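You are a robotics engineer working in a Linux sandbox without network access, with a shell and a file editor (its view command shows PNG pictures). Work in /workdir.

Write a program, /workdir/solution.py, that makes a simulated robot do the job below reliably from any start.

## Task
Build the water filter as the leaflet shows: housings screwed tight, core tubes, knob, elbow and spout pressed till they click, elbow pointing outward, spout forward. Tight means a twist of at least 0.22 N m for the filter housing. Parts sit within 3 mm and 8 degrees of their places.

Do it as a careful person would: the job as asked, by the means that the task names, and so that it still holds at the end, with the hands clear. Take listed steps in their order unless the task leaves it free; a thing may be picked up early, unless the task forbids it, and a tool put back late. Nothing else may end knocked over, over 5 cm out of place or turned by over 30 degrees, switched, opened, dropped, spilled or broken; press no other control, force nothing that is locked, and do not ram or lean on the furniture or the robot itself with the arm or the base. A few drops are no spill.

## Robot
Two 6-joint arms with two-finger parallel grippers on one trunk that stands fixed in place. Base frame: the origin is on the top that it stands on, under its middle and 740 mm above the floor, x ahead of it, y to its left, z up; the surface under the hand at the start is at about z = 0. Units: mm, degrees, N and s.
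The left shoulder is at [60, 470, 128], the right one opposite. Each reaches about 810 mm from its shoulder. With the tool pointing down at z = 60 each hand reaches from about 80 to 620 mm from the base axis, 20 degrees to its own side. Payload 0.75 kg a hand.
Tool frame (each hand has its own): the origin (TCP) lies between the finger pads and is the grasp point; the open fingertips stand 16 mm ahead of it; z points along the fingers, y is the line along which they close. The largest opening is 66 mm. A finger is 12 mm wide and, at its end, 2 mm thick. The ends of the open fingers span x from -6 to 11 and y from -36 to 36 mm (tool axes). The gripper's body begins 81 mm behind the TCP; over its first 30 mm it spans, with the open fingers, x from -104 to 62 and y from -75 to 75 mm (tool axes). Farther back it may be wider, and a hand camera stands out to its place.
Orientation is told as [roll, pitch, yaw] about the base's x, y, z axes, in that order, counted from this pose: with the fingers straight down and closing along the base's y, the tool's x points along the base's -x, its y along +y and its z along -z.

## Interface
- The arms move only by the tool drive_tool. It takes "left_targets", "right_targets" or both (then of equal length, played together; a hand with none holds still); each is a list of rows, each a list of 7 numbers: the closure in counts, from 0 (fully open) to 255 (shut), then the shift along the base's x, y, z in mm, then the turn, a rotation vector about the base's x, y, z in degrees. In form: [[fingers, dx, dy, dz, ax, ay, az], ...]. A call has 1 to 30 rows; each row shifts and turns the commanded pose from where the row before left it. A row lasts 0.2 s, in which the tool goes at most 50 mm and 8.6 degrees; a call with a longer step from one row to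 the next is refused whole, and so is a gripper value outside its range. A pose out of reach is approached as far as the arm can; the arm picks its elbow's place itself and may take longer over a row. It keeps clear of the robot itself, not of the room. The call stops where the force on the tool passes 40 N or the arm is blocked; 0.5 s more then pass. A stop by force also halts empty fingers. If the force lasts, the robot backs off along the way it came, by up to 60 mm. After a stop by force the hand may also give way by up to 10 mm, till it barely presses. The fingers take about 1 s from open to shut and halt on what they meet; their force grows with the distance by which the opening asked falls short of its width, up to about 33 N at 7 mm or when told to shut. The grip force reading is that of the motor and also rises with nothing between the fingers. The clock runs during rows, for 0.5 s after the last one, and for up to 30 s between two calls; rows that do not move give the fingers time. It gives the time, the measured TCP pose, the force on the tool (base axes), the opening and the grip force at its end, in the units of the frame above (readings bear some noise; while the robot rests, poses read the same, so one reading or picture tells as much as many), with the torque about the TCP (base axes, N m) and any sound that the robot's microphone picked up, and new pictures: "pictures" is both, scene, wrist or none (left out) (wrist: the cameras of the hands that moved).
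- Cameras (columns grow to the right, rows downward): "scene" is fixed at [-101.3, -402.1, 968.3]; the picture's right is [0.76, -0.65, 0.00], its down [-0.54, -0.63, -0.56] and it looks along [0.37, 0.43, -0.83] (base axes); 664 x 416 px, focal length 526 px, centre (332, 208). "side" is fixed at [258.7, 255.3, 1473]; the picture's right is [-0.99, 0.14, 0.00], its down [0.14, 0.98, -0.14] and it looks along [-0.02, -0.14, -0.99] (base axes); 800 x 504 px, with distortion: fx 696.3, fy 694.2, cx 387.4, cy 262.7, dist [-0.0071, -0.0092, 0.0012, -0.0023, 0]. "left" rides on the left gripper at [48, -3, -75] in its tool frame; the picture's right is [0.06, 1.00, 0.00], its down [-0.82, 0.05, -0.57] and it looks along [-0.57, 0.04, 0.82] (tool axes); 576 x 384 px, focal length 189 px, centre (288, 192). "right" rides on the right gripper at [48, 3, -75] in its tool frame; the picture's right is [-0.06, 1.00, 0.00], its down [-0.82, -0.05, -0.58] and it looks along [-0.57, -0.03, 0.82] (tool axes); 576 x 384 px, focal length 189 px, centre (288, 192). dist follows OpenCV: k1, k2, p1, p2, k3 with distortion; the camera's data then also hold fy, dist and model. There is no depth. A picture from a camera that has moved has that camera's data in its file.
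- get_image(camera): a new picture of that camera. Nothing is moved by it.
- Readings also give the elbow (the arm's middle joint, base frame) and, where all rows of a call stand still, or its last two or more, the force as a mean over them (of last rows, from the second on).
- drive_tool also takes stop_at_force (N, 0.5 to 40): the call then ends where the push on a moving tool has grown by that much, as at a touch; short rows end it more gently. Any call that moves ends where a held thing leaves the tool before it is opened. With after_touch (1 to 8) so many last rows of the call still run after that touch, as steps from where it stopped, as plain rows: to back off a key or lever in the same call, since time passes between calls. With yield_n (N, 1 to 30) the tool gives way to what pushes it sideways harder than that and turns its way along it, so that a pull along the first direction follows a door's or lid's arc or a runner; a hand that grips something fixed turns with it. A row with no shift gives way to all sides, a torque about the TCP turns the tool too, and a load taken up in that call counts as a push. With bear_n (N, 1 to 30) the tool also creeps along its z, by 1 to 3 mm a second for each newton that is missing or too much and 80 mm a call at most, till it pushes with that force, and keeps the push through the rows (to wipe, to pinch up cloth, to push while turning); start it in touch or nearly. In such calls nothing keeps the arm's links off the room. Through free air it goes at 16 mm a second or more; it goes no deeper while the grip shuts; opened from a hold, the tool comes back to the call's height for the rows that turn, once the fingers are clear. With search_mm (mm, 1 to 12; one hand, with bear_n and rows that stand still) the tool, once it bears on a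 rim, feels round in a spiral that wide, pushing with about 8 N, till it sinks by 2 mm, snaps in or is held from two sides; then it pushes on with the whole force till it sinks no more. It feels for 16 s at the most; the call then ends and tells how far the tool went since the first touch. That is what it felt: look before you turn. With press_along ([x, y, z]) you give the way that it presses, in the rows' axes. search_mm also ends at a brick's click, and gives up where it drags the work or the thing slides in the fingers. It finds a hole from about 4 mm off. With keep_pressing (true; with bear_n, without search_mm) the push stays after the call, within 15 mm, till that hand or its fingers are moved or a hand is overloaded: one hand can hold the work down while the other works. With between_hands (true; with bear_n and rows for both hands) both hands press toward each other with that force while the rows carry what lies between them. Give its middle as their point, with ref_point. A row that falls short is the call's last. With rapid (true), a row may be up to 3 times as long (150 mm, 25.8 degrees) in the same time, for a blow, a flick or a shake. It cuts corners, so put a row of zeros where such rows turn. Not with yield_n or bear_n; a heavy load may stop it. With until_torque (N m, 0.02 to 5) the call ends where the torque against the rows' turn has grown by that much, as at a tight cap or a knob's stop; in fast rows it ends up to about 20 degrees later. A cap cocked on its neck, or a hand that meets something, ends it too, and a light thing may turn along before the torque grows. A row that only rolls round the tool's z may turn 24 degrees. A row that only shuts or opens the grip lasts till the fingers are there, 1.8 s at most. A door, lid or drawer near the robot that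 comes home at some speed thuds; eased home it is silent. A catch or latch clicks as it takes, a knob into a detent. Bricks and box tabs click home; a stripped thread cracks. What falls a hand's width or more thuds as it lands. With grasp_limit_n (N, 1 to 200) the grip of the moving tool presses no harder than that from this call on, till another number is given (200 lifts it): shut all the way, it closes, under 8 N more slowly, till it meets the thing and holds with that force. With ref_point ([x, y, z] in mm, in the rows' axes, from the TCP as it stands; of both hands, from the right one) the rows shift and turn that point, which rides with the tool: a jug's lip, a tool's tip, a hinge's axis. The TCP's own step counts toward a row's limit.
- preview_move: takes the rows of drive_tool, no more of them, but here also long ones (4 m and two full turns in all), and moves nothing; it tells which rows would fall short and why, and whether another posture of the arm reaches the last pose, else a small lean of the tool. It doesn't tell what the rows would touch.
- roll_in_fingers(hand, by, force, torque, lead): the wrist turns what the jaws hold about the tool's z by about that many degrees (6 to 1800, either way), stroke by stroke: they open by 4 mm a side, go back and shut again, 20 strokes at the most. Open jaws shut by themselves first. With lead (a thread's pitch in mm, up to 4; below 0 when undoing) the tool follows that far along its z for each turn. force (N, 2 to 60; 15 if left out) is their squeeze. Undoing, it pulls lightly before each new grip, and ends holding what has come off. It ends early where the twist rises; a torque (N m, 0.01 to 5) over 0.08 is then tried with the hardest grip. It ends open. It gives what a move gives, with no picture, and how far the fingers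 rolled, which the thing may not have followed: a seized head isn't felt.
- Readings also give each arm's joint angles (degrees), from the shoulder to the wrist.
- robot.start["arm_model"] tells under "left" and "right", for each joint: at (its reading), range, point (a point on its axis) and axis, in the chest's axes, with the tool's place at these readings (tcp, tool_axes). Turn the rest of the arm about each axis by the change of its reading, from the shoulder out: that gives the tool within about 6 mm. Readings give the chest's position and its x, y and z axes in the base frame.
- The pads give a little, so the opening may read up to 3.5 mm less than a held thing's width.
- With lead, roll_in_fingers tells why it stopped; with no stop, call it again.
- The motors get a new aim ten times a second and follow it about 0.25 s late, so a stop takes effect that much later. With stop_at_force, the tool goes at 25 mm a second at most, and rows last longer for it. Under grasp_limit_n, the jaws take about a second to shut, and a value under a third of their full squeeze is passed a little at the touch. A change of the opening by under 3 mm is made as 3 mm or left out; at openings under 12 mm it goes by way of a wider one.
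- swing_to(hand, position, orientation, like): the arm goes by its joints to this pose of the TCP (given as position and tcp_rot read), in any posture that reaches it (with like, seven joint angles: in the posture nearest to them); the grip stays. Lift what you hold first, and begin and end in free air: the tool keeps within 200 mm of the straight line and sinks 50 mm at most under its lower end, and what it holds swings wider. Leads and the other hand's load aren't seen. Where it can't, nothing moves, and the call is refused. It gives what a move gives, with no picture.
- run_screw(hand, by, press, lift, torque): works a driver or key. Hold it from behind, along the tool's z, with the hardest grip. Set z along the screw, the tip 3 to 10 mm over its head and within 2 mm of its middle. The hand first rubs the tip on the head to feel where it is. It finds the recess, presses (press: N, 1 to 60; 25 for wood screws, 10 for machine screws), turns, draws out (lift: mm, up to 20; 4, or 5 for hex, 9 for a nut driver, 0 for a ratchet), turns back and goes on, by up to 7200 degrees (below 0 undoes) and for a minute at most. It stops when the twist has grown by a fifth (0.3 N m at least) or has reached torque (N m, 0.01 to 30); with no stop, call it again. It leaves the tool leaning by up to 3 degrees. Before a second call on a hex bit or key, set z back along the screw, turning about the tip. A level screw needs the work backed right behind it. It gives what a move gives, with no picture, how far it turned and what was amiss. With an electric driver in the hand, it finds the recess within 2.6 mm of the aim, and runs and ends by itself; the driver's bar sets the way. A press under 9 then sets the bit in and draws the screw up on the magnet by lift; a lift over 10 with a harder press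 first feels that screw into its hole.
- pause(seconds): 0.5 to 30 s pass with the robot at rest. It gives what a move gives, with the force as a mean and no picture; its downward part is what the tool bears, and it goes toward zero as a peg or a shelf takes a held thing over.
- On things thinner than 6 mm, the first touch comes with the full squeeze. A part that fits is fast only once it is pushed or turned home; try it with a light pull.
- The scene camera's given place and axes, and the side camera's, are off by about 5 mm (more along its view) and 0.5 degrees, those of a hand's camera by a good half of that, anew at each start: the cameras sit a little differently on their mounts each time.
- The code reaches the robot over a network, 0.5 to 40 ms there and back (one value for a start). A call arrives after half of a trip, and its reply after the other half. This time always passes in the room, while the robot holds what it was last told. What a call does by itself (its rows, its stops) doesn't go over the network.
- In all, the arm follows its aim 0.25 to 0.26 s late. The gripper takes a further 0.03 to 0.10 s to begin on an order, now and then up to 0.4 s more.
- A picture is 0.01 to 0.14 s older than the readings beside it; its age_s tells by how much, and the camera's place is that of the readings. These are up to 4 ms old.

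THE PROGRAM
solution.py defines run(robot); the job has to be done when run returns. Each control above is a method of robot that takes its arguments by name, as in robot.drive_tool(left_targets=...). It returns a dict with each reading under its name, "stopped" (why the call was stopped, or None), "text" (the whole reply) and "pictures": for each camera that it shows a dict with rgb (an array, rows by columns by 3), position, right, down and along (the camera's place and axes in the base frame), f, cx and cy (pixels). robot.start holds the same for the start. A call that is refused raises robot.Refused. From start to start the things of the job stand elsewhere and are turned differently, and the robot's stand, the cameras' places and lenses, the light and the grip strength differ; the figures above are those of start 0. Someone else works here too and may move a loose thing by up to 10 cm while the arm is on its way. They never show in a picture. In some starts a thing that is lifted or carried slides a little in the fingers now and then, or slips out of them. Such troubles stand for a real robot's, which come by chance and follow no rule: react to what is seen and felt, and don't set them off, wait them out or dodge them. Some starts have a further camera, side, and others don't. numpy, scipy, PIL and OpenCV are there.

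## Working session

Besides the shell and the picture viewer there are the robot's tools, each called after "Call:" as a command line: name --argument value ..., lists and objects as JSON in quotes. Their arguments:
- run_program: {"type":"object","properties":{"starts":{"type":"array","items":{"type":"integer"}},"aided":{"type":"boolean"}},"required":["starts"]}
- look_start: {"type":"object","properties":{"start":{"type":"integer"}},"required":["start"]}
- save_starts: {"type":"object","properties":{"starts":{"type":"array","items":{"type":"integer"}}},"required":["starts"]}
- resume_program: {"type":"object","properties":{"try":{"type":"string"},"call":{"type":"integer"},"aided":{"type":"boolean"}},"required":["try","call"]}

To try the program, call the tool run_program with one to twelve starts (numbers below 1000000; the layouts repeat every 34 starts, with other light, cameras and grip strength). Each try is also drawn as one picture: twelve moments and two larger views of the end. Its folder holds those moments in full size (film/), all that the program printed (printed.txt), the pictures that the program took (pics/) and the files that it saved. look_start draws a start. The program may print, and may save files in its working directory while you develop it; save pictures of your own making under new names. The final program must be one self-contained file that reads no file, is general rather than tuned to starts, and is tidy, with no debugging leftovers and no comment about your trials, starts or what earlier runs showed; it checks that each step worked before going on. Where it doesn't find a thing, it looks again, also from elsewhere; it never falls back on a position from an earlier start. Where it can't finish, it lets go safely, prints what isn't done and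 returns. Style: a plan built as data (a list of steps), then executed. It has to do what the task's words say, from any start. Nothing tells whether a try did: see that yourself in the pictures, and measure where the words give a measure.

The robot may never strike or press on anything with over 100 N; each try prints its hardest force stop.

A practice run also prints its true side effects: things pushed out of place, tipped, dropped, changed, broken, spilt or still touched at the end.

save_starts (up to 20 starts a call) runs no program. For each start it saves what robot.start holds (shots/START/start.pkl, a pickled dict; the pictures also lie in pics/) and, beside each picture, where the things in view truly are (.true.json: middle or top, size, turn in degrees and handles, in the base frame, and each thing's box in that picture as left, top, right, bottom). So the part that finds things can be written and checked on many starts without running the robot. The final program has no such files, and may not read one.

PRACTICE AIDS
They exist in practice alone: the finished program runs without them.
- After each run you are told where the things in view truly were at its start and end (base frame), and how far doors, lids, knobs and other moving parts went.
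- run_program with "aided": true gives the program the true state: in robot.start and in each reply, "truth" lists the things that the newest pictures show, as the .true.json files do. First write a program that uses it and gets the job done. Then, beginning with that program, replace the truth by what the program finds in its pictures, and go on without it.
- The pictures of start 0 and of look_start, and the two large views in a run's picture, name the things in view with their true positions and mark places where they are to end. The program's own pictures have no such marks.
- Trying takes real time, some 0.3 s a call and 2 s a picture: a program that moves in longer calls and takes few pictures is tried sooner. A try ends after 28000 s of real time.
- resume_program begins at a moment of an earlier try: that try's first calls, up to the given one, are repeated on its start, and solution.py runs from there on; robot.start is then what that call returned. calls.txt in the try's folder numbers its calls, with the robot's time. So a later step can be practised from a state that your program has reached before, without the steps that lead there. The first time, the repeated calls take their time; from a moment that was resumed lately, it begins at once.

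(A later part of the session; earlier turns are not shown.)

```bash
cd /workdir && cat src/arm.py
```

```text
# ---------------------------------------------------------------- the arms

PAD_X, FINGERTIP, FULL_OPENING = 3.0, 16.0, 66.0
STIFFNESS = np.array([90.0, 165.0, 180.0, 22.0, 55.0, 12.0])
JITTER = np.array([0.08, 0.1, 0.1, 0.12, 0.12, 0.12])
LOWEST, HIGHEST = np.array([-170, -98, 24, -110, 12, -166]), np.array([170, 66, 170, 110, 121, 166])


class Interrupted(Exception):
    """The robot ended a move early."""


def hand_spheres(opening):
    """Spheres (x, y, z, radius) in the tool frame that cover the fingers and then the hand."""
    finger = []
    for z in (15.0, 10.0, 3.0, -6.0, -18.0, -33.0, -50.0, -68.0):
        back = min(FINGERTIP - z, 66) / 66
        radius = 1.0 + 4.0 * back
        for x in np.linspace(-0.5 - 21 * back, 7.4 + 12 * back, 3):
            finger += [(x, opening / 2 + y, z, radius) for y in (radius + 5 * back ** 2, 1 + 25 * back)]
    finger = np.array(finger)
    bar = [(x, y, -92, 23) for x in (-8, 8) for y in (-60, -40, -20, 0, 20, 40, 60)]
    rest = [(54, 0, -83, 25), (-92, 0, -120, 36), (-55, 0, -125, 22), (0, 0, -130, 42), (0, 0, -165, 42), (0, 0, -200, 45)]
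    return np.vstack([finger, finger * (1, -1, 1, 1), bar, rest])


def reading(reply, hand):
    return pose(Rotation.from_euler("xyz", reply[hand + "_tcp_rot"], degrees=True).as_matrix() @ TOOL_DOWN,
                reply[hand + "_position"])


class Arm:
    """Moves one soft arm to true poses: it allows for the joints' offsets, sag and friction, and learns the latter."""

    def __init__(self, robot, hand):
        self.robot, self.hand, self.reply = robot, hand, robot.start
        self.kin = Kinematics(robot.start, hand)
        self.side = np.sign(self.kin.shoulder[1])
        self.offset, self.learnt = np.zeros(6), {1: np.zeros(6), -1: np.zeros(6)}
        self.aim = reading(robot.start, hand)
        self.mount = inv(self.aim) @ camera_pose(robot.start["pictures"][hand])
        self.closure, self.heard, self.shunned = 0.0, "", []
        self.part, self.grip, self.pinch, self.carried = None, None, None, None

    @property
    def q(self):
        return self.kin.inverse(reading(self.reply, self.hand)) + self.offset

    @property
    def T(self):
        return self.kin.forward(self.q)

    @property
    def width(self):
        return self.reply[self.hand + "_width"]

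    def within(self, q, slack=0.0):
        """The nearest joint pose that is inside the ranges."""
        return np.clip(q, LOWEST + self.offset - slack, HIGHEST + self.offset + slack)

    def allows(self, q, slack=0.0):
        return np.all(q == self.within(q, slack), axis=-1)

    def body(self):
        """The moving links, as they stand."""
        q = self.q
        T, points, _ = self.kin.chain(q)
        knee = self.kin.shoulder + turn(EZ, q[0]) @ turn(EY, q[1]) @ EZ * 300
        solids = [rod(points[0], knee, 25, BLACK), rod(knee, points[2], 42, BLACK), rod(points[2], points[3], 34, BLACK),
                  Tube(44, -235, -111, BLACK, 0, T), Box((-30, -80, -111), (64, 80, -50), BLACK, T),
                  Box((-125, -28, -150), (-30, 28, -88), BLACK, T), Box((-14, -50, -50), (18, 50, 18), BLACK, T)]
        return Body(self.hand + " arm", solids, np.eye(4))

    def lag(self, q, way):
        """How far each joint's command has to lead to move it that way (+1 or -1), or to hold it (0)."""
        lever = self.kin.upper * np.sin(np.radians(q[1] + self.kin.crank)) + self.kin.fore * np.sin(np.radians(q[1] + q[2]))
        up = np.array([0.11, 0.6 - 0.0018 * lever, 0.1, 0.21, 0.17, 0.18]) + self.learnt[1]
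        down = np.array([-0.11, -0.45 - 0.0041 * lever, -0.75, -0.21, -0.3, -0.18]) + self.learnt[-1]
        return (up + down) / 2 + way * (up - down) / 2

    def learn(self, way, before):
        """Correct the friction bands from where a free move came to rest."""
        q = self.q
        lag = self.kin.inverse(self.aim) + self.offset - q
        moved = way * (q - before) > 0.15
        beyond = np.maximum(lag - self.lag(q, 1), 0) + np.minimum(lag - self.lag(q, -1), 0)
        error = np.clip(np.where(moved, lag - self.lag(q, way), beyond), -1.5, 1.5)
        gain = np.where(np.abs(error) > 0.4, 0.7, 0.35)
        for edge in (1, -1):
            share = np.where(np.where(moved, way, np.sign(beyond)) == edge, 1.0, 0.4)
            self.learnt[edge] = np.clip(self.learnt[edge] + error * gain * share, -1.2, 1.2)

    def note(self, reply):
        self.reply = reply
        self.heard += "".join(line for line in reply["text"].split("\n") if line.startswith("heard"))
        told = [l for l in reply["text"].split("\n") if not l.startswith(("left", "right", "chest", "t:", "stops so", "picture"))]  # dbg
        if told: trace("TOLD", *told)  # dbg
        if "commanded pose is now the measured one" in reply["text"]:
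            self.aim = reading(reply, self.hand)
        return reply

    def drive(self, rows, **options):
        reply = self.robot.drive_tool(**{self.hand + "_targets": rows}, **options)
        for row in rows:
            self.aim = nudged(self.aim, np.array(row[1:]))
        return self.note(reply)

    def play(self, commands, picture=False, still=0):
        """Send joint commands as rows, and then some rows that stand still."""
        rows, aim = [], self.aim
        for q in commands:
            T = self.kin.forward(self.within(q, 4) - self.offset)
            step, aim = difference(T, aim), T
            count = int(max(np.linalg.norm(step[:3]) / 48, np.linalg.norm(step[3:]) / 8.4)) + 1
            rows += [[self.closure, *(step / count).tolist()]] * count
        rows += [[self.closure] + [0.0] * 6] * still
        for first in range(0, len(rows), 30):
            some = rows[first:first + 30]
            shown = "wrist" if picture and first + 30 >= len(rows) else "none"
            reply = self.drive(some, pictures=shown)
            if reply["stopped"]:
                raise Interrupted(reply["stopped"])
            if "out of reach" in reply["text"]:
                self.aim = self.kin.forward(self.q - self.offset + self.lag(self.q, 0))
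                raise Interrupted("a pose was out of reach")

    def reaches(self, path):
        """Whether the robot would let the arm pass through some joint poses."""
        poses = [self.aim] + [self.kin.forward(q - self.offset) for q in path[::-len(path) // 30][::-1]]
        rows = [[self.closure, *difference(B, A).tolist()] for A, B in zip(poses, poses[1:])]
        return "fall short" not in self.robot.preview_move(**{self.hand + "_targets": rows})["text"]

    def swing(self, T):
        """Go by the joints to a pose as it is read."""
        angles = Rotation.from_matrix(T[:3, :3] @ TOOL_DOWN).as_euler("xyz", degrees=True)
        reply = self.robot.swing_to(hand=self.hand, position=T[:3, 3].tolist(), orientation=angles.tolist(),
                                    like=self.reply[self.hand + "_joint angles"])
        self.aim = T
        self.note(reply)

    def resync(self):
        """Command the present aim outright, since rows only add to it and their sum drifts."""
        before = self.T  # dbg
        with suppress(self.robot.Refused):
            self.swing(self.aim)
        trace("resync", self.hand, difference(self.T, before)[:3], self.learnt[1], self.learnt[-1])  # dbg

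    def follow(self, path, picture=False, free=True):
        """Pass through joint poses, taking up each joint's friction before it has to move or turn back."""
        commands, last, way, turned_at = [], self.q, np.zeros(6), self.q
        for index, q in enumerate(path):
            change = q - last
            ahead = path[min(index + 2, len(path) - 1)] - last
            new = np.where(np.abs(change) > 0.08, np.sign(change), np.where(np.abs(ahead) > 0.12, np.sign(ahead), way))
            if index == 0 or new[1] != way[1]:
                commands.append(last + self.lag(last, new))
            turned_at = np.where(new != way, last, turned_at)
            commands.append(q + self.lag(q, new))
            last, way = q, new
        self.play(commands, picture, still=int(picture))
        if free:
            self.learn(way, turned_at)

    def line(self, goal, step=20.0, start=None):
        """Joint poses along the straight way to a tool pose."""
        T = self.T if start is None else start
        change = difference(goal, T)
        count = int(max(np.linalg.norm(change[:3]) / step, np.linalg.norm(change[3:]) / 7)) + 1
        return [self.kin.inverse(nudged(T, change * k / count)) for k in range(1, count + 1)]

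    def nudge(self, goal, point, tolerance, free=True):
        """One small step toward a tool pose, with the joints that bring a point of the tool there most surely."""
        q, T = self.q, self.T
        J = np.radians(self.kin.jacobian(q))
        J = np.vstack([J[:3] + np.cross(J[3:].T, T[:3, :3] @ point).T, np.degrees(J[3:])]) / tolerance[:, None]
        wanted, options = difference(goal, T, point) / tolerance, []
        for chosen in itertools.product((0, 1), repeat=6):
            A = J * chosen
            change = np.linalg.solve(A.T @ A + 0.05 * np.eye(6), A.T @ wanted)
            options.append((np.sum((A @ change - wanted) ** 2) + 0.6 * np.sum((A * JITTER) ** 2) + 1e3 * (not any(chosen)), change))
        change = min(options, key=lambda option: option[0])[1]
        way = np.sign(change) * (np.abs(change) > 1e-6)
        self.play([q + self.lag(q, way), q + change + self.lag(q, way)])
        if free:
            self.learn(way, q)

    def settle(self, goal, point=(0, 0, 0), across=0.6, height=1.5, lean=0.8, tries=5):
        """Nudge until a point of the tool is where the goal has it. Returns the distance that is left sideways."""
        tolerance = np.array([across, across, height, lean, lean, 2 * lean])
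        for attempt in range(tries + 1):
            error = difference(goal, self.T, point)
            trace("settle", attempt, error)  # dbg
            scaled = error / tolerance / (1 + 0.15 * attempt)
            if attempt == tries or max(np.hypot(*scaled[:2]), np.abs(scaled[2:]).max()) < 1:
                return np.hypot(*error[:2])
            self.nudge(goal, point, tolerance)

    def sink(self, goal, point):
        """Go down toward a tool pose in small steps, each from where the last one ended, so that no force builds up.
        Returns how far above the goal a point of the tool has come to rest."""
        above, stalls = difference(self.T, goal, point)[2], 0
        while above > 0.8 and stalls < 2:
            self.nudge(at(0, 0, max(above - 3, -0.3) - 1.5 * stalls) @ goal, point, np.array([0.6, 0.6, 0.8, 0.8, 0.8, 1.6]), free=False)
            before, above = above, difference(self.T, goal, point)[2]
            stalls = stalls + 1 if before - above < 0.6 else 0
            trace("sink", difference(self.T, goal, point), self.reply[self.hand + "_contact_force"])  # dbg
        return above

    def push(self, goal, force, point=(0, 0, 0), rows=4):
        """Lean toward a tool pose and beyond it, so that a point of the tool would press there with a force (N, base axes)."""
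        start, q = self.q, self.kin.inverse(goal)
        torque = self.kin.jacobian(q).T @ np.r_[force, np.cross(goal[:3, :3] @ point, force)] / 1000
        change = q + np.degrees(torque / STIFFNESS) - start
        lead = self.lag(q, np.clip(change / 0.3, -1, 1))
        now = self.kin.inverse(self.aim) + self.offset - lead - start
        done = np.clip(now @ change / max(change @ change, 1e-6), 0, 1)
        self.play([start + lead + change * share for share in np.linspace(done, 1, rows + 1)], still=1)

    def relax(self):
        """Let the arm rest where it is, pressing on nothing."""
        self.play([self.q + self.lag(self.q, 0)])

    def open_to(self, opening):
        """Set the opening for the rows to come."""
        self.closure = float(np.clip(255 * (1 - opening / FULL_OPENING), 0, 255))

    def fingers(self, opening, picture=False):
        self.open_to(opening)
        self.play([], picture, still=2)

    def rub(self, point, reach):
        """Zigzag a point of the tool over a patch with the waist and the wrist, while it goes on pressing."""
        q, middle = self.q, self.kin.inverse(self.aim) + self.offset
        J = np.radians(self.kin.jacobian(q))
        levers = np.linalg.norm((J[:3] + np.cross(J[3:].T, self.T[:3, :3] @ point).T)[:2], axis=0)
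        middle[0] = q[0] + self.lag(q, 0)[0]
        commands = np.tile(middle, (int(11 * reach) + 2, 1))
        commands[:-2, 0] += np.linspace(-1, 1, len(commands) - 2) * (reach / levers[0] + 0.15)
        commands[:-2, 4] += np.resize([1, 1, 0, -1, -1, 0], len(commands) - 2) * (reach / max(levers[4], 2) + 0.24 + 0.08 * levers[4])
        self.play(commands)

    def roll(self, degrees, pace, **options):
        """Turn the tool about its own z by so many degrees a row. Returns whether a torque stopped it."""
        count = int(np.ceil(abs(degrees) / pace))
        row = [self.closure, 0.0, 0.0, 0.0, *(self.aim[:3, 2] * degrees / count).tolist()]
        return bool(self.drive([row] * count, **options)["stopped"])

    def twist(self):
        """The torque with which the tool turns something about its z."""
        return -float(np.dot(self.reply[self.hand + "_wrist_torque"], self.T[:3, 2]))
```

```bash
cd /workdir && cat src/plan.py
```

```text
# ---------------------------------------------------------------- choosing grasps and ways

TURNS = np.array([spun(a) for a in range(0, 360, 15)])
FAR, MARGIN, FOREARM, LONGEST = 25.0, 20.0, 43.0, 599.0


def robot_fixtures(arms):
    """The parts of the robot that stand on the table: its mast and the arms' feet."""
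    mast = [Tube(50, 0, 36, GREY), Tube(42, 36, 110, BLACK), rod((0, 0, 90), (-180, 0, 640), 26, BLACK)]
    feet = [Tube(108, 0, 16, BLACK), Tube(60, 16, 160, BLACK), Box((-200, -48, 0), (0, 48, 58), BLACK)]
    return [Body("mast", mast, np.eye(4))] + [Body("foot", feet, at(*arm.kin.shoulder[:2])) for arm in arms]


def placed(poses, spheres):
    """The middles of a set of spheres, for each of many poses."""
    return spheres[:, :3] @ poses[:, :3, :3].transpose(0, 2, 1) + poses[:, None, :3, 3]


def clearances(bodies, poses, spheres, arm=None):
    """For each pose of a set of spheres, and of the forearm of an arm that has its tool there, the least distance
    (up to FAR) from the table and from each body. What is only vaguely known never counts as touched."""
    points, sizes = placed(poses, spheres), spheres[:, 3]
    if arm:
        elbow, wrist = arm.kin.elbow(arm.kin.inverse(poses)), poses[:, :3, 3] - poses[:, :3, 2] * arm.kin.hand
        points = np.hstack([points, elbow[:, None] + np.linspace(0, 0.9, 10)[:, None] * (wrist - elbow)[:, None]])
        sizes = np.r_[sizes, np.full(10, FOREARM)]
    flat, radii = points.reshape(-1, 3), np.tile(sizes, len(poses))
    least = [np.minimum((points[..., 2] - sizes).min(1), FAR)]
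    for body in bodies:
        away = flat - apply(body.T, body.centre)
        near = np.flatnonzero(np.einsum("ij,ij->i", away, away) < (body.reach + radii + FAR) ** 2)
        if len(near):
            gaps = np.full(len(flat), FAR)
            gaps[near] = np.minimum(body.gap(flat[near], FAR + radii[near]) - radii[near], FAR)
            least.append(np.maximum(gaps.reshape(len(poses), -1).min(1), -np.inf if isinstance(body, Body) else 1.0))
    return np.array(least).T


def shoulder_room(arm, poses):
    """About how far the hand is from the space round its shoulder that the robot keeps free."""
    return np.linalg.norm(poses[..., :3, 3] - 70 * poses[..., :3, 2] - np.r_[arm.kin.shoulder[:2], 60], axis=-1) - 180


def self_clearance(arm, poses, q):
    """How far the hand stays from its own arm and shoulder."""
    spheres = hand_spheres(FULL_OPENING)[-20:-3]
    points, elbow = placed(poses, spheres), arm.kin.elbow(q)
    wrist = poses[:, :3, 3] - poses[:, :3, 2] * arm.kin.hand
    least = np.maximum(shoulder_room(arm, poses), 0.4 * shoulder_room(arm, poses) + 15)
    for a, b in ((elbow, 0.2 * elbow + 0.8 * wrist), (arm.kin.shoulder + 0 * elbow, elbow)):
        along, to = (b - a)[:, None], points - a[:, None]
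        share = np.clip(np.sum(to * along, -1) / np.sum(along * along, -1), 0, 1)
        least = np.minimum(least, (np.linalg.norm(to - share[..., None] * along, axis=-1) - spheres[:, 3] - 30).min(1))
    return least


class Grasps:
    """All ways to hold a kind of part: tool poses in its frame, by class (grip and tilt) and by turn about its axis."""

    def __init__(self, kind, grips):
        self.classes = [(grip, tilt) for grip in grips for tilt in grip.tilts]
        self.tools = np.array([TURNS @ hand_pose((0, grip.aside, grip.height), 0, tilt) @ at(-PAD_X, 0, grip.depth - FINGERTIP)
                               for grip, tilt in self.classes])
        itself = Body(kind.name, kind.solids, at(0, 0, 1000))
        self.cost = np.full(self.tools.shape[:2], np.inf)
        for row, (grip, _) in enumerate(self.classes):
            self.cost[row, clearances([itself], itself.T @ self.tools[row], hand_spheres(grip.width + 2)).min(1) > 0.3] = grip.cost


def approach_opening(grip):
    return min(grip.width + 16, FULL_OPENING)


def release_opening(grip):
    return min(grip.width + 10, FULL_OPENING)


def pose_costs(arm, tools, opening, rise, bodies, slack=0.0):
    """What it costs an arm to stand at each tool pose and that much above it; infinite where it can't,
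    even with its limits eased by slack (mm and degrees)."""
    raised = at(0, 0, rise) @ tools
    q, above = arm.kin.inverse(tools), arm.kin.inverse(raised)
    tilt = np.degrees(np.arccos(np.clip(-tools[:, 2, 2], -1, 1)))
    level = (tilt < 96 + slack) & (np.abs(tools[:, 2, 1]) < 0.13 + 0.03 * slack)
    good = np.flatnonzero(arm.allows(q, slack) & arm.allows(above, 2 * slack) & level)
    cost = np.full(len(tools), np.inf)
    if len(good):
        q, above, tilt = q[good], above[good], tilt[good]
        gaps = clearances(bodies, tools[good], hand_spheres(opening), arm)
        own = np.minimum(self_clearance(arm, tools[good], q), self_clearance(arm, raised[good], above))
        price = (tilt / 35) ** 2 + np.sum(2 * np.clip(1 - gaps[:, 1:] / 10, 0, 1) ** 2, axis=1)
        price += (np.maximum(45 - above[:, 2], 0) / 16) ** 2 + (np.maximum(30 - q[:, 4], 0) / 12) ** 2
        price += (np.maximum(tools[good, 2, :3] @ arm.mount[:3, 2] + 0.55, 0) / 0.4) ** 2
        price += (q[:, 3] / 70) ** 2 + 0.3 * (q[:, 5] / 120) ** 2 + 4 * np.clip(1 - own / 25, 0, 1) ** 2
        price += np.maximum(20 - shoulder_room(arm, tools[good]), 0) / 6
        for T in arm.shunned:
            alike = np.einsum("nij,ij->n", tools[good, :3, :3], T[:3, :3]) > 2.85
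            price += 4 * (alike & (np.linalg.norm(tools[good, :3, 3] - T[:3, 3], axis=1) < 25))
        cost[good] = np.where((gaps.min(1) > 0.8 - slack) & (own > 3 - slack), price, np.inf)
    return cost


def grasp_costs(arm, kind, T, opening, rise, bodies):
    """The cost of each of a kind's grasps, with the part at T."""
    grasps, costs = kind.grasps, np.full(kind.grasps.cost.shape, np.inf)
    for grip in (grip for grip in kind.grips if T[2, 2] > 0.9 or grip.lying):
        rows = [k for k, (other, _) in enumerate(grasps.classes) if other is grip]
        usable = np.isfinite(grasps.cost[rows])
        some = np.full(usable.shape, np.inf)
        some[usable] = pose_costs(arm, T @ grasps.tools[rows][usable], opening(grip), rise, bodies)
        costs[rows] = some
    return costs


@dataclass
class Transfer:
    """A way to take a part, and where to put it down first if it can't go straight to its place."""
    cost: float
    arm: Arm
    part: Part
    grasp: tuple
    stopover: np.ndarray


class Ways:
    """For each arm and grasp of a part: what it costs to take it, and to get it to its place from there on."""

    def __init__(self, arms, part, take, leave):
        self.arms, self.part, self.take = arms, part, take + part.kind.grasps.cost
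        self.leave, self.over, self.stopovers = self.leaving(leave), np.zeros(leave.shape, int), [None]

    def leaving(self, costs):
        """A round part may be left with any turn."""
        return np.broadcast_to(costs.min(2, keepdims=True), costs.shape) if self.part.kind.round else costs

    def widen(self, stopovers):
        """Also allow for putting the part down at one of these poses and taking it anew."""
        known = self.leave + self.part.kind.grasps.cost
        for T, costs in stopovers:
            onward = self.leaving(costs) + (costs + known).min() + 2
            self.over[onward < self.leave] = len(self.stopovers)
            self.leave = np.minimum(self.leave, onward)
            self.stopovers.append(T)

    def bar(self, transfer):
        self.take[(self.arms.index(transfer.arm), *transfer.grasp)] = np.inf

    def best(self):
        total = self.take + self.leave
        index = np.unravel_index(total.argmin(), total.shape)
        return Transfer(total[index], self.arms[index[0]], self.part, index[1:], self.stopovers[self.over[index]])


def part_spheres(part):
    """Spheres that cover a part, in its own frame."""
    spheres = []
    for solid in part.solids:
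        size = min(solid.radius, 9.0)
        for z in np.linspace(solid.z0, solid.z1, int((solid.z1 - solid.z0) / 14) + 2):
            ring = TURNS[::3, :3, 0] * (solid.radius - 0.5 * size) + z * EZ if solid.radius > 9 else [z * EZ]
            spheres += [(*p, 0.7 * size) for p in apply(solid.frame, ring)]
    return np.array(spheres)


def lifted(arm, q, level):
    """The joint pose with the tool raised to a level: drawn in if the arm is too short, and leant if the wrist can't bend so far."""
    T = arm.kin.forward(q)
    if T[2, 3] >= level:
        return q
    T[2, 3] = level
    wrist = apply(T, (0, 0, -arm.kin.hand)) - arm.kin.shoulder
    T[:2, 3] += min(np.sqrt(max(LONGEST ** 2 - wrist[2] ** 2, 0)) - np.hypot(*wrist[:2]), 0) * unit(wrist[:2])
    return arm.within(arm.kin.inverse(T))


def between(arm, a, b, step=38.0):
    """Joint poses from a to b, at most a row apart."""
    shares = np.linspace(0, 1, 9)
    poses = [arm.kin.forward(a + (b - a) * s) for s in shares]
    steps = np.array([difference(B, A) for A, B in zip(poses, poses[1:])])
    count = int(8 * max(np.linalg.norm(steps[:, :3], axis=1).max() / step, np.linalg.norm(steps[:, 3:], axis=1).max() / 7.6)) + 1
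    return [a + (b - a) * k / count for k in range(1, count + 1)]


def crowding(arm, corners, bodies, spheres):
    """How much a way through some joint poses lacks of its margin to things; near its ends less is asked."""
    path = np.array(corners[:1] + [q for a, b in zip(corners, corners[1:]) for q in between(arm, a, b, 18)])
    poses = np.array([arm.kin.forward(q) for q in path])
    gaps = np.c_[clearances(bodies, poses, spheres, arm), self_clearance(arm, poses, path)]
    away = np.linalg.norm(poses[:, None, :3, 3] - poses[[0, -1], :3, 3], axis=2)
    wanted = np.minimum((gaps[[0, -1]] + 0.25 * away[..., None] - 2).min(1), MARGIN)
    return np.sum(np.maximum(wanted - gaps, 0) ** 2 * (1 + 9 * (gaps < 3)))


def route(arm, goal, bodies):
    """A way to a tool pose: up as far as is needed, across (by a detour, if need be), and down."""
    start, end = arm.q, arm.kin.inverse(goal)
    spheres = hand_spheres(max(arm.width, FULL_OPENING * (1 - arm.closure / 255)))
    if arm.part:
        held = part_spheres(arm.part)
        spheres = np.vstack([spheres, np.c_[apply(arm.carried, held[:, :3]), held[:, 3]]])
    if np.linalg.norm(goal[:2, 3] - arm.T[:2, 3]) > 120:
        bodies = bodies + [Body("loose things", [Box((-900, -900, 0), (900, 900, 60), GREY)], np.eye(4))]
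    levels, chance, options = np.arange(min(arm.T[2, 3], goal[2, 3], 400), 420, 20), np.random.default_rng(0), []
    for attempt, level in enumerate([*levels, *chance.choice(levels, 60)]):
        corners = [start, lifted(arm, start, level), lifted(arm, end, level), end]
        detour = attempt >= len(levels)
        if detour:
            corners.insert(2, arm.within((corners[1] + corners[2]) / 2 + chance.normal((0, -10, 0, 0, 0, 0), (15, 12, 20, 25, 20, 30))))
        options.append((crowding(arm, corners, bodies, spheres), 0.05 * level + 60 * detour, corners))
        if min(option[0] for option in options) <= (300 if attempt + 1 >= len(levels) else 0):
            break
    lack, _, corners = min(options, key=lambda option: option[0] + option[1])
    if lack > 30 or len(corners) > 4: trace("route", round(lack), len(options), len(corners))  # dbg
    steps = [30] + [38] * (len(corners) - 3) + [25]
    return [q for a, b, step in zip(corners, corners[1:], steps) if np.abs(a - b).max() > 1e-6 for q in between(arm, a, b, step)] or [end]


def backed_off(tool, part, clear):
    """A tool pose drawn back and up until its fingers are clear of a part by so much."""
    poses = np.array([at(*unit(EZ - tool[:3, 2]) * way) @ tool for way in range(6, 160, 2)])
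    return poses[np.argmax(clearances([part], poses, hand_spheres(0)).min(1) >= clear)]
```

```bash
cd /workdir && sed -n 1,300p src/job.py
```

```text
# ---------------------------------------------------------------- handling the parts

TAKE_RISE, SLACK = 45.0, 2.0
FINGERTIPS = np.array([PAD_X, 0, FINGERTIP])


@dataclass
class Step:
    """One part to fit. Heights are those of its lower end: where it meets its place, how far it goes freely
    while it is held, where it ends, and what it has to pass over on the way."""
    what: str
    kind: str
    place: tuple
    rim: float
    free: float
    seat: float
    fasten: str = "lay"
    pointing: float = 0.0
    over: float = 0.0

    @property
    def top(self):
        """The height above which the part is carried to its place."""
        return max(self.rim, self.over)

    @property
    def inside(self):
        """Below this height the part has surely gone in; after a very short way that can't be felt."""
        way = self.rim - self.free
        return self.rim - min(way / 2, 3) if way > 3.2 else np.inf

    def pose(self, height):
        return at(*self.place, height) @ spun(self.pointing)


class Handler(Workplace):
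    """Takes parts up, follows them in the fingers and puts them down."""

    def __init__(self, robot):
        super().__init__(robot)
        self.last_seen = []
        for kind in KINDS.values():
            kind.grasps = Grasps(kind, kind.grips)

    def loose(self, name):
        return [part for part in self.parts if part.name == name and part.seat is None]

    def lose(self, part, point):
        """Note that a part has to be looked for, beginning near a point."""
        self.parts.remove(part)
        self.last_seen.append((part.kind, np.array(point)))

    def look_for(self, kind):
        """Find the parts that went astray, and a loose part of a kind if none is known."""
        while self.last_seen:
            self.search_near(*self.last_seen.pop())
        if not self.loose(kind.name) and not self.search_table(kind):
            raise Failure(f"no {kind.name} is to be seen")

    def free_spots(self, part, radius, count):
        """Some places with room to put a part down, by turns near where it is and where both arms reach."""
        points = np.array([(x, y, 8.0) for x in range(135, 481, 15) for y in range(-345, 481, 15)])
        room = np.min([body.gap(points, radius + 60) for body in self.standing([part])], axis=0) - radius
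        anchors, spots = [(2 * apply(part.T, part.centre) + self.base.T[:3, 3]) / 3, (250, 0, 0)], []
        while len(spots) < count and room.max() > 14:
            worth = np.where(room > 14, np.minimum(room, 50) - 0.2 * np.linalg.norm(points - anchors[len(spots) % 2], axis=1), -np.inf)
            spots.append(at(*points[worth.argmax(), :2]))
            room[np.linalg.norm(points - points[worth.argmax()], axis=1) < 50] = 0
        return spots

    def costs_at(self, part, T):
        """For each arm, the cost of each grasp of a part that rests at a pose."""
        return np.array([grasp_costs(arm, part.kind, T, approach_opening, TAKE_RISE, self.standing([part])) for arm in self.arms])

    def standing_stopovers(self, part):
        """Poses in which a part could be stood on the table, each with the costs of its grasps there."""
        for spot in self.free_spots(part, part.solids[0].radius, 14) if part.kind.stands else ():
            costs = self.costs_at(part, at(0, 0, 1) @ spot)
            for turns in range(1 if part.kind.round else len(TURNS)):
                yield spot @ TURNS[turns], np.roll(costs, -turns, 2)

    def lying_stopovers(self, part):
        """The same for a part that is laid down as it lay, but elsewhere and turned."""
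        middle = apply(part.T, part.centre)
        rest = at(-middle[0], -middle[1], -self.level(middle)) @ part.T
        for spot in self.free_spots(part, 0.85 * part.reach, 4) if part.T[2, 2] < 0.9 else ():
            for turning in TURNS[::2]:
                yield spot @ turning @ rest, self.costs_at(part, spot @ turning @ rest)

    def permitted(self, arm, tool):
        """Whether the robot lets a hand come to a pose, with some room to spare; near the shoulder it is asked."""
        if shoulder_room(arm, tool) > 25:
            return True
        self.park([other for other in self.arms if other is not arm])
        nearer = at(*4 * unit(arm.kin.shoulder[:2] - tool[:2, 3])) @ tool
        return arm.reaches(route(arm, at(0, 0, TAKE_RISE) @ nearer, self.obstacles(arm)) + [arm.kin.inverse(nearer)])

    def choose(self, step):
        """The easiest way to get a part of the step's kind to its place, or at least a stage nearer to it."""
        kind, parts = KINDS[step.kind], self.loose(step.kind)
        target, rise = self.base.T @ step.pose(step.free + 1.5), step.top - step.free + 12
        leave = np.array([grasp_costs(arm, kind, target, release_opening, rise, self.standing()) for arm in self.arms])
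        leave += np.array([[10.0 * grip.lying] for grip, _ in kind.grasps.classes])
        ways = [Ways(self.arms, part, self.costs_at(part, part.T), leave) for part in parts]
        for enough, stopovers in ((5, self.standing_stopovers), (13, self.lying_stopovers)):
            if min(way.best().cost for way in ways) > enough:
                for way in ways:
                    way.widen(stopovers(way.part))
        while True:
            way = min(ways, key=lambda option: option.best().cost)
            best = way.best()
            if not np.isfinite(best.cost):
                raise Failure(f"there is no way to bring the {step.kind} to its place")
            if self.permitted(best.arm, best.part.T @ kind.grasps.tools[best.grasp]):
                break
            way.bar(best)
        trace("choose", step.what, best.arm.hand, best.cost, kind.grasps.classes[best.grasp[0]][0].height, kind.grasps.classes[best.grasp[0]][1], int(best.grasp[1]), best.part.T[:3, 3], None if best.stopover is None else best.stopover[:3, 2:].T.ravel())  # dbg
        return best

    def confirm(self, view, part, reach):
        """A loose part's pose as a close view shows it, or None if it is not there."""
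        keep("confirm", self, view.arm, part=self.parts.index(part), reach=reach)  # dbg
        kind, others, upright = part.kind, self.things([part]), part.T[2, 2] > 0.9
        if any(np.linalg.norm(part.T[:3, 3] - T[:3, 3]) < 6 for T in self.racked(kind)) and kind.name != "ring":
            reach = min(reach, 6)
        shifts = np.linspace(-reach, reach, 2 * int(reach / 1.3) + 1)
        yaws = (0,) if kind.round and upright else (-8, -4, 0, 4, 8)
        swept = sweep([view], part, others, spread(part.T, shifts, shifts, yaws))

        def tested(guess):
            return examine([view], part.moved(guess), others, (3, 3, 1.0, 0.3, 0.3, 6), (4, 2.5, 1.5, 1.5))

        tried = [tested(part.T), tested(swept)]
        if upright and not kind.round and reach > 3:
            tried += [tested(swept @ spun(yaw)) for yaw in range(20, 360, 20)]
        score, T = max(tried, key=lambda option: option[0])
        if 0.15 < score < 0.5:
            nearer = [tested(at(*unit(view.eye - apply(T, part.centre)) * way) @ T) for way in (-5, 5)]
            score, T = max([(score, T)] + [(other - 0.1, pose_) for other, pose_ in nearer], key=lambda option: option[0])
        trace("confirm", part.name, score, difference(T, part.T, part.centre), np.sort([s for s, _ in tried])[::-1][:3])  # dbg
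        if score < 0.32:
            return None
        change = difference(T, part.T, part.centre)
        part.T = nudged(part.T, change * (1, 1, 0, 0, 0, 1), part.centre)
        return T

    def holds(self, arm):
        return -4 < arm.width - arm.grip.width < 2

    def take(self, transfer):
        """Pick a part up; false if a close look shows that it has to be taken in another way."""
        arm, part, kind = transfer.arm, transfer.part, transfer.part.kind
        grip, tool = kind.grasps.classes[transfer.grasp[0]][0], kind.grasps.tools[transfer.grasp]
        planned = part.T @ tool
        arm.shunned.append(planned)
        arm.open_to(approach_opening(grip))
        self.go(arm, backed_off(planned, part, 26), picture=True)
        seen = self.confirm(self.view(arm.hand, arm.reply), part, 14)
        if seen is None:
            self.lose(part, apply(part.T, part.centre))
            return False
        change = difference(part.T @ tool, planned)
        if np.linalg.norm(change[:3]) > 6 or np.linalg.norm(change[3:]) > 10:
            arm.shunned.pop()
            return False
        above = backed_off(seen @ tool, part.moved(seen), 5)
        arm.follow(arm.line(above) + arm.line(seen @ tool, 10, above), picture=True)
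        closer = self.confirm(self.view(arm.hand, arm.reply), part, 3)
        seen = seen if closer is None else closer
        if arm.settle(seen @ tool, across=1.3, height=1.2, lean=1.5, tries=3) > 5:
            raise Failure(f"something keeps the fingers from the {part.name}")
        arm.fingers(0)
        trace("gripped", arm.width, arm.reply[arm.hand + "_gripper_force"], difference(seen @ tool, arm.T))  # dbg
        arm.part, arm.grip, arm.carried = part, grip, inv(arm.T) @ seen
        arm.pinch = apply(tool, FINGERTIPS - grip.depth * EZ)
        if not self.holds(arm):
            self.let_go(arm)
            raise Failure(f"the fingers missed the {part.name}")
        axis = arm.carried[:3, 2]
        arm.carried = nudged(arm.carried, np.r_[0, -apply(arm.carried, arm.pinch)[1], 0, np.degrees(np.cross(axis, axis * (1, 0, 1)))], arm.pinch)
        arm.follow(arm.line(at(0, 0, 35) @ arm.T, 10), picture=True, free=False)
        arm.shunned.pop()
        self.see_held(arm, self.view(arm.hand, arm.reply))
        return True

    def see_held(self, arm, view):
        """Measure how a part sits in the fingers, where it may have slid or swung."""
        keep("held", self, arm)  # dbg
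        part, pivot, others = arm.part, arm.pinch, self.things()
        if not self.holds(arm):
            raise Failure(f"the {part.name} has slipped from the fingers")
        spin = 0.5 if part.kind.round and not arm.grip.aside else 4.0

        def fitted(carried, prior):
            T, agreed, count = fit([view], part.moved(arm.T @ carried), others, prior, widths=(5, 3, 2, 1.5, 1.5),
                                   place=lambda x: arm.T @ nudged(carried, x, pivot))
            return agreed / (count + 20), inv(arm.T) @ T

        firm = fitted(arm.carried, np.array([1.5, 0.7, 0.8, 2.0 if arm.grip.aside else 0.4, 0.6, spin]))
        slides = [arm.T @ nudged(arm.carried, np.array([x, 0, z, 0, swing, 0]), pivot)
                  for x in np.arange(-7.5, 8, 1.5) for z in np.arange(-9, 10, 1.5) for swing in range(-24, 25, 3)]
        guess = inv(arm.T) @ sweep([view], part.moved(arm.T @ firm[1]), others, np.array(slides))
        slid = fitted(guess, np.array([2.5, 0.7, 2.5, 3.0 if arm.grip.aside else 0.7, 4.0, spin]))
        trace("held", part.name, arm.width, "SLID" * bool(slid[0] > firm[0] + 0.11), firm[0], difference(firm[1], arm.carried, pivot), slid[0], difference(slid[1], arm.carried, pivot))  # dbg
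        arm.carried = slid[1] if slid[0] > firm[0] + 0.11 else firm[1]

    def best_turn(self, arm, target, rise):
        """The turn about its own axis with which a held part is most easily left at a pose, or None if it can't be."""
        turns = TURNS if arm.part.kind.round else TURNS[:1]
        costs = pose_costs(arm, target @ turns @ inv(arm.carried), release_opening(arm.grip), rise, self.standing(), SLACK)
        return turns[costs.argmin()] if np.isfinite(costs.min()) else None

    def check_reach(self, arm, tool):
        """Make sure that a hand can still get to a pose, now that it is known how its part sits."""
        if np.isinf(pose_costs(arm, tool[None], arm.width, 0, self.standing(), 2 * SLACK)[0]):
            raise Failure(f"the {arm.part.name} sits badly in the fingers")

    def finger_room(self, arm, rest):
        """How far above a resting pose the held part has to stay, to keep the fingertips off the table."""
        tips = hand_spheres(arm.width)[:12]
        return max(0.0, 1.5 - np.min(apply(rest @ inv(arm.carried), tips[:, :3])[:, 2] - tips[:, 3]))

    def put_down(self, arm, rest):
        """Put the held part on the table, in a pose in which it rests."""
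        part, turning = arm.part, self.best_turn(arm, at(0, 0, 3 + self.finger_room(arm, rest)) @ rest, TAKE_RISE)
        if turning is None:
            raise Failure(f"the {part.name} sits badly in the fingers")
        rest = rest @ turning
        arm.shunned.append(rest @ inv(arm.carried))
        self.go(arm, at(0, 0, 20 + self.finger_room(arm, rest)) @ rest @ inv(arm.carried), picture=True)
        self.see_held(arm, self.view(arm.hand, arm.reply))
        level = at(0, 0, self.finger_room(arm, rest)) @ rest @ inv(arm.carried)
        self.check_reach(arm, level)
        arm.follow(arm.line(at(0, 0, 2) @ level, 6), free=False)
        arm.sink(at(0, 0, -5) @ level, apply(arm.carried, (0, 0, 0) if rest[2, 2] > 0.9 else part.centre))
        trace("stood", difference(arm.T @ arm.carried, rest))  # dbg
        arm.shunned.pop()
        self.let_go(arm)
        part.T = at(*difference(part.T, rest)[:2]) @ rest
        if self.confirm(self.view(arm.hand, arm.reply), part, 8) is None:
            self.lose(part, part.T[:3, 3])

    def put_aside(self, arm):
        """Put the held part on whatever free spot suits the hand best."""
        part, options = arm.part, []
        part.T = arm.T @ arm.carried
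        for rest in part.kind.rests:
            upright = rest[2, 2] > 0.9
            rolls = TURNS if part.kind.round and not upright else TURNS[:1]
            for spot in self.free_spots(part, part.solids[0].radius if upright else 0.85 * part.reach, 6):
                for roll in rolls:
                    tools = at(0, 0, 3 + self.finger_room(arm, rest @ roll)) @ spot @ TURNS @ rest @ roll @ inv(arm.carried)
                    costs = pose_costs(arm, tools, release_opening(arm.grip), TAKE_RISE, self.standing())
                    options.append((costs.min() + 5 * (not upright), spot @ TURNS[costs.argmin()] @ rest @ roll))
        if not options:
            raise Failure(f"there is no room to put the {part.name} down")
        self.put_down(arm, min(options, key=lambda option: option[0])[1])

    def let_go(self, arm):
        """Open the fingers and draw them off, with a picture of what they leave."""
        arm.relax()
        part, part.T, arm.part = arm.part, arm.T @ arm.carried, None
        arm.fingers(release_opening(arm.grip))
        arm.follow(arm.line(backed_off(arm.T, part, 22), 12), picture=True)

    def fetch(self, step):
        """Get a part into a hand that can bring it to its place."""
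        for _ in range(8):
            self.look_for(KINDS[step.kind])
            transfer = self.choose(step)
            if self.take(transfer):
                if transfer.stopover is None:
                    return transfer.arm
                self.put_down(transfer.arm, transfer.stopover)
        raise Failure(f"the {step.kind} could not be taken")


# ---------------------------------------------------------------- fitting the parts

TRIES = 7
SCREW_GRIP, STROKE, RUN_DOWN, NEARLY_DOWN, LATE_TURN, MOST_TURN = 148.0, 240.0, 1020.0, 1060.0, 1400.0, 2900.0
TIGHT, MOST_TWIST = 0.45, 0.8
CHECK_LOOKS = [(0, -25, 200, -12), (60, 20, 200, -5), (-60, 20, 200, -5)]


class Job(Handler):
    """Fits the parts to the base, and checks each."""

    def __init__(self, robot):
        super().__init__(robot)
        self.fitted, self.fast = {}, set()

    def see_base(self, view):
        """The base's pose as an arm's camera shows it from where that arm is."""
        arm = view.arm
        held = [arm.part.moved(arm.T @ arm.carried)] if arm.part else []
        others, guess = self.things([self.base]) + held, self.base
        for wide in (False, True):
```

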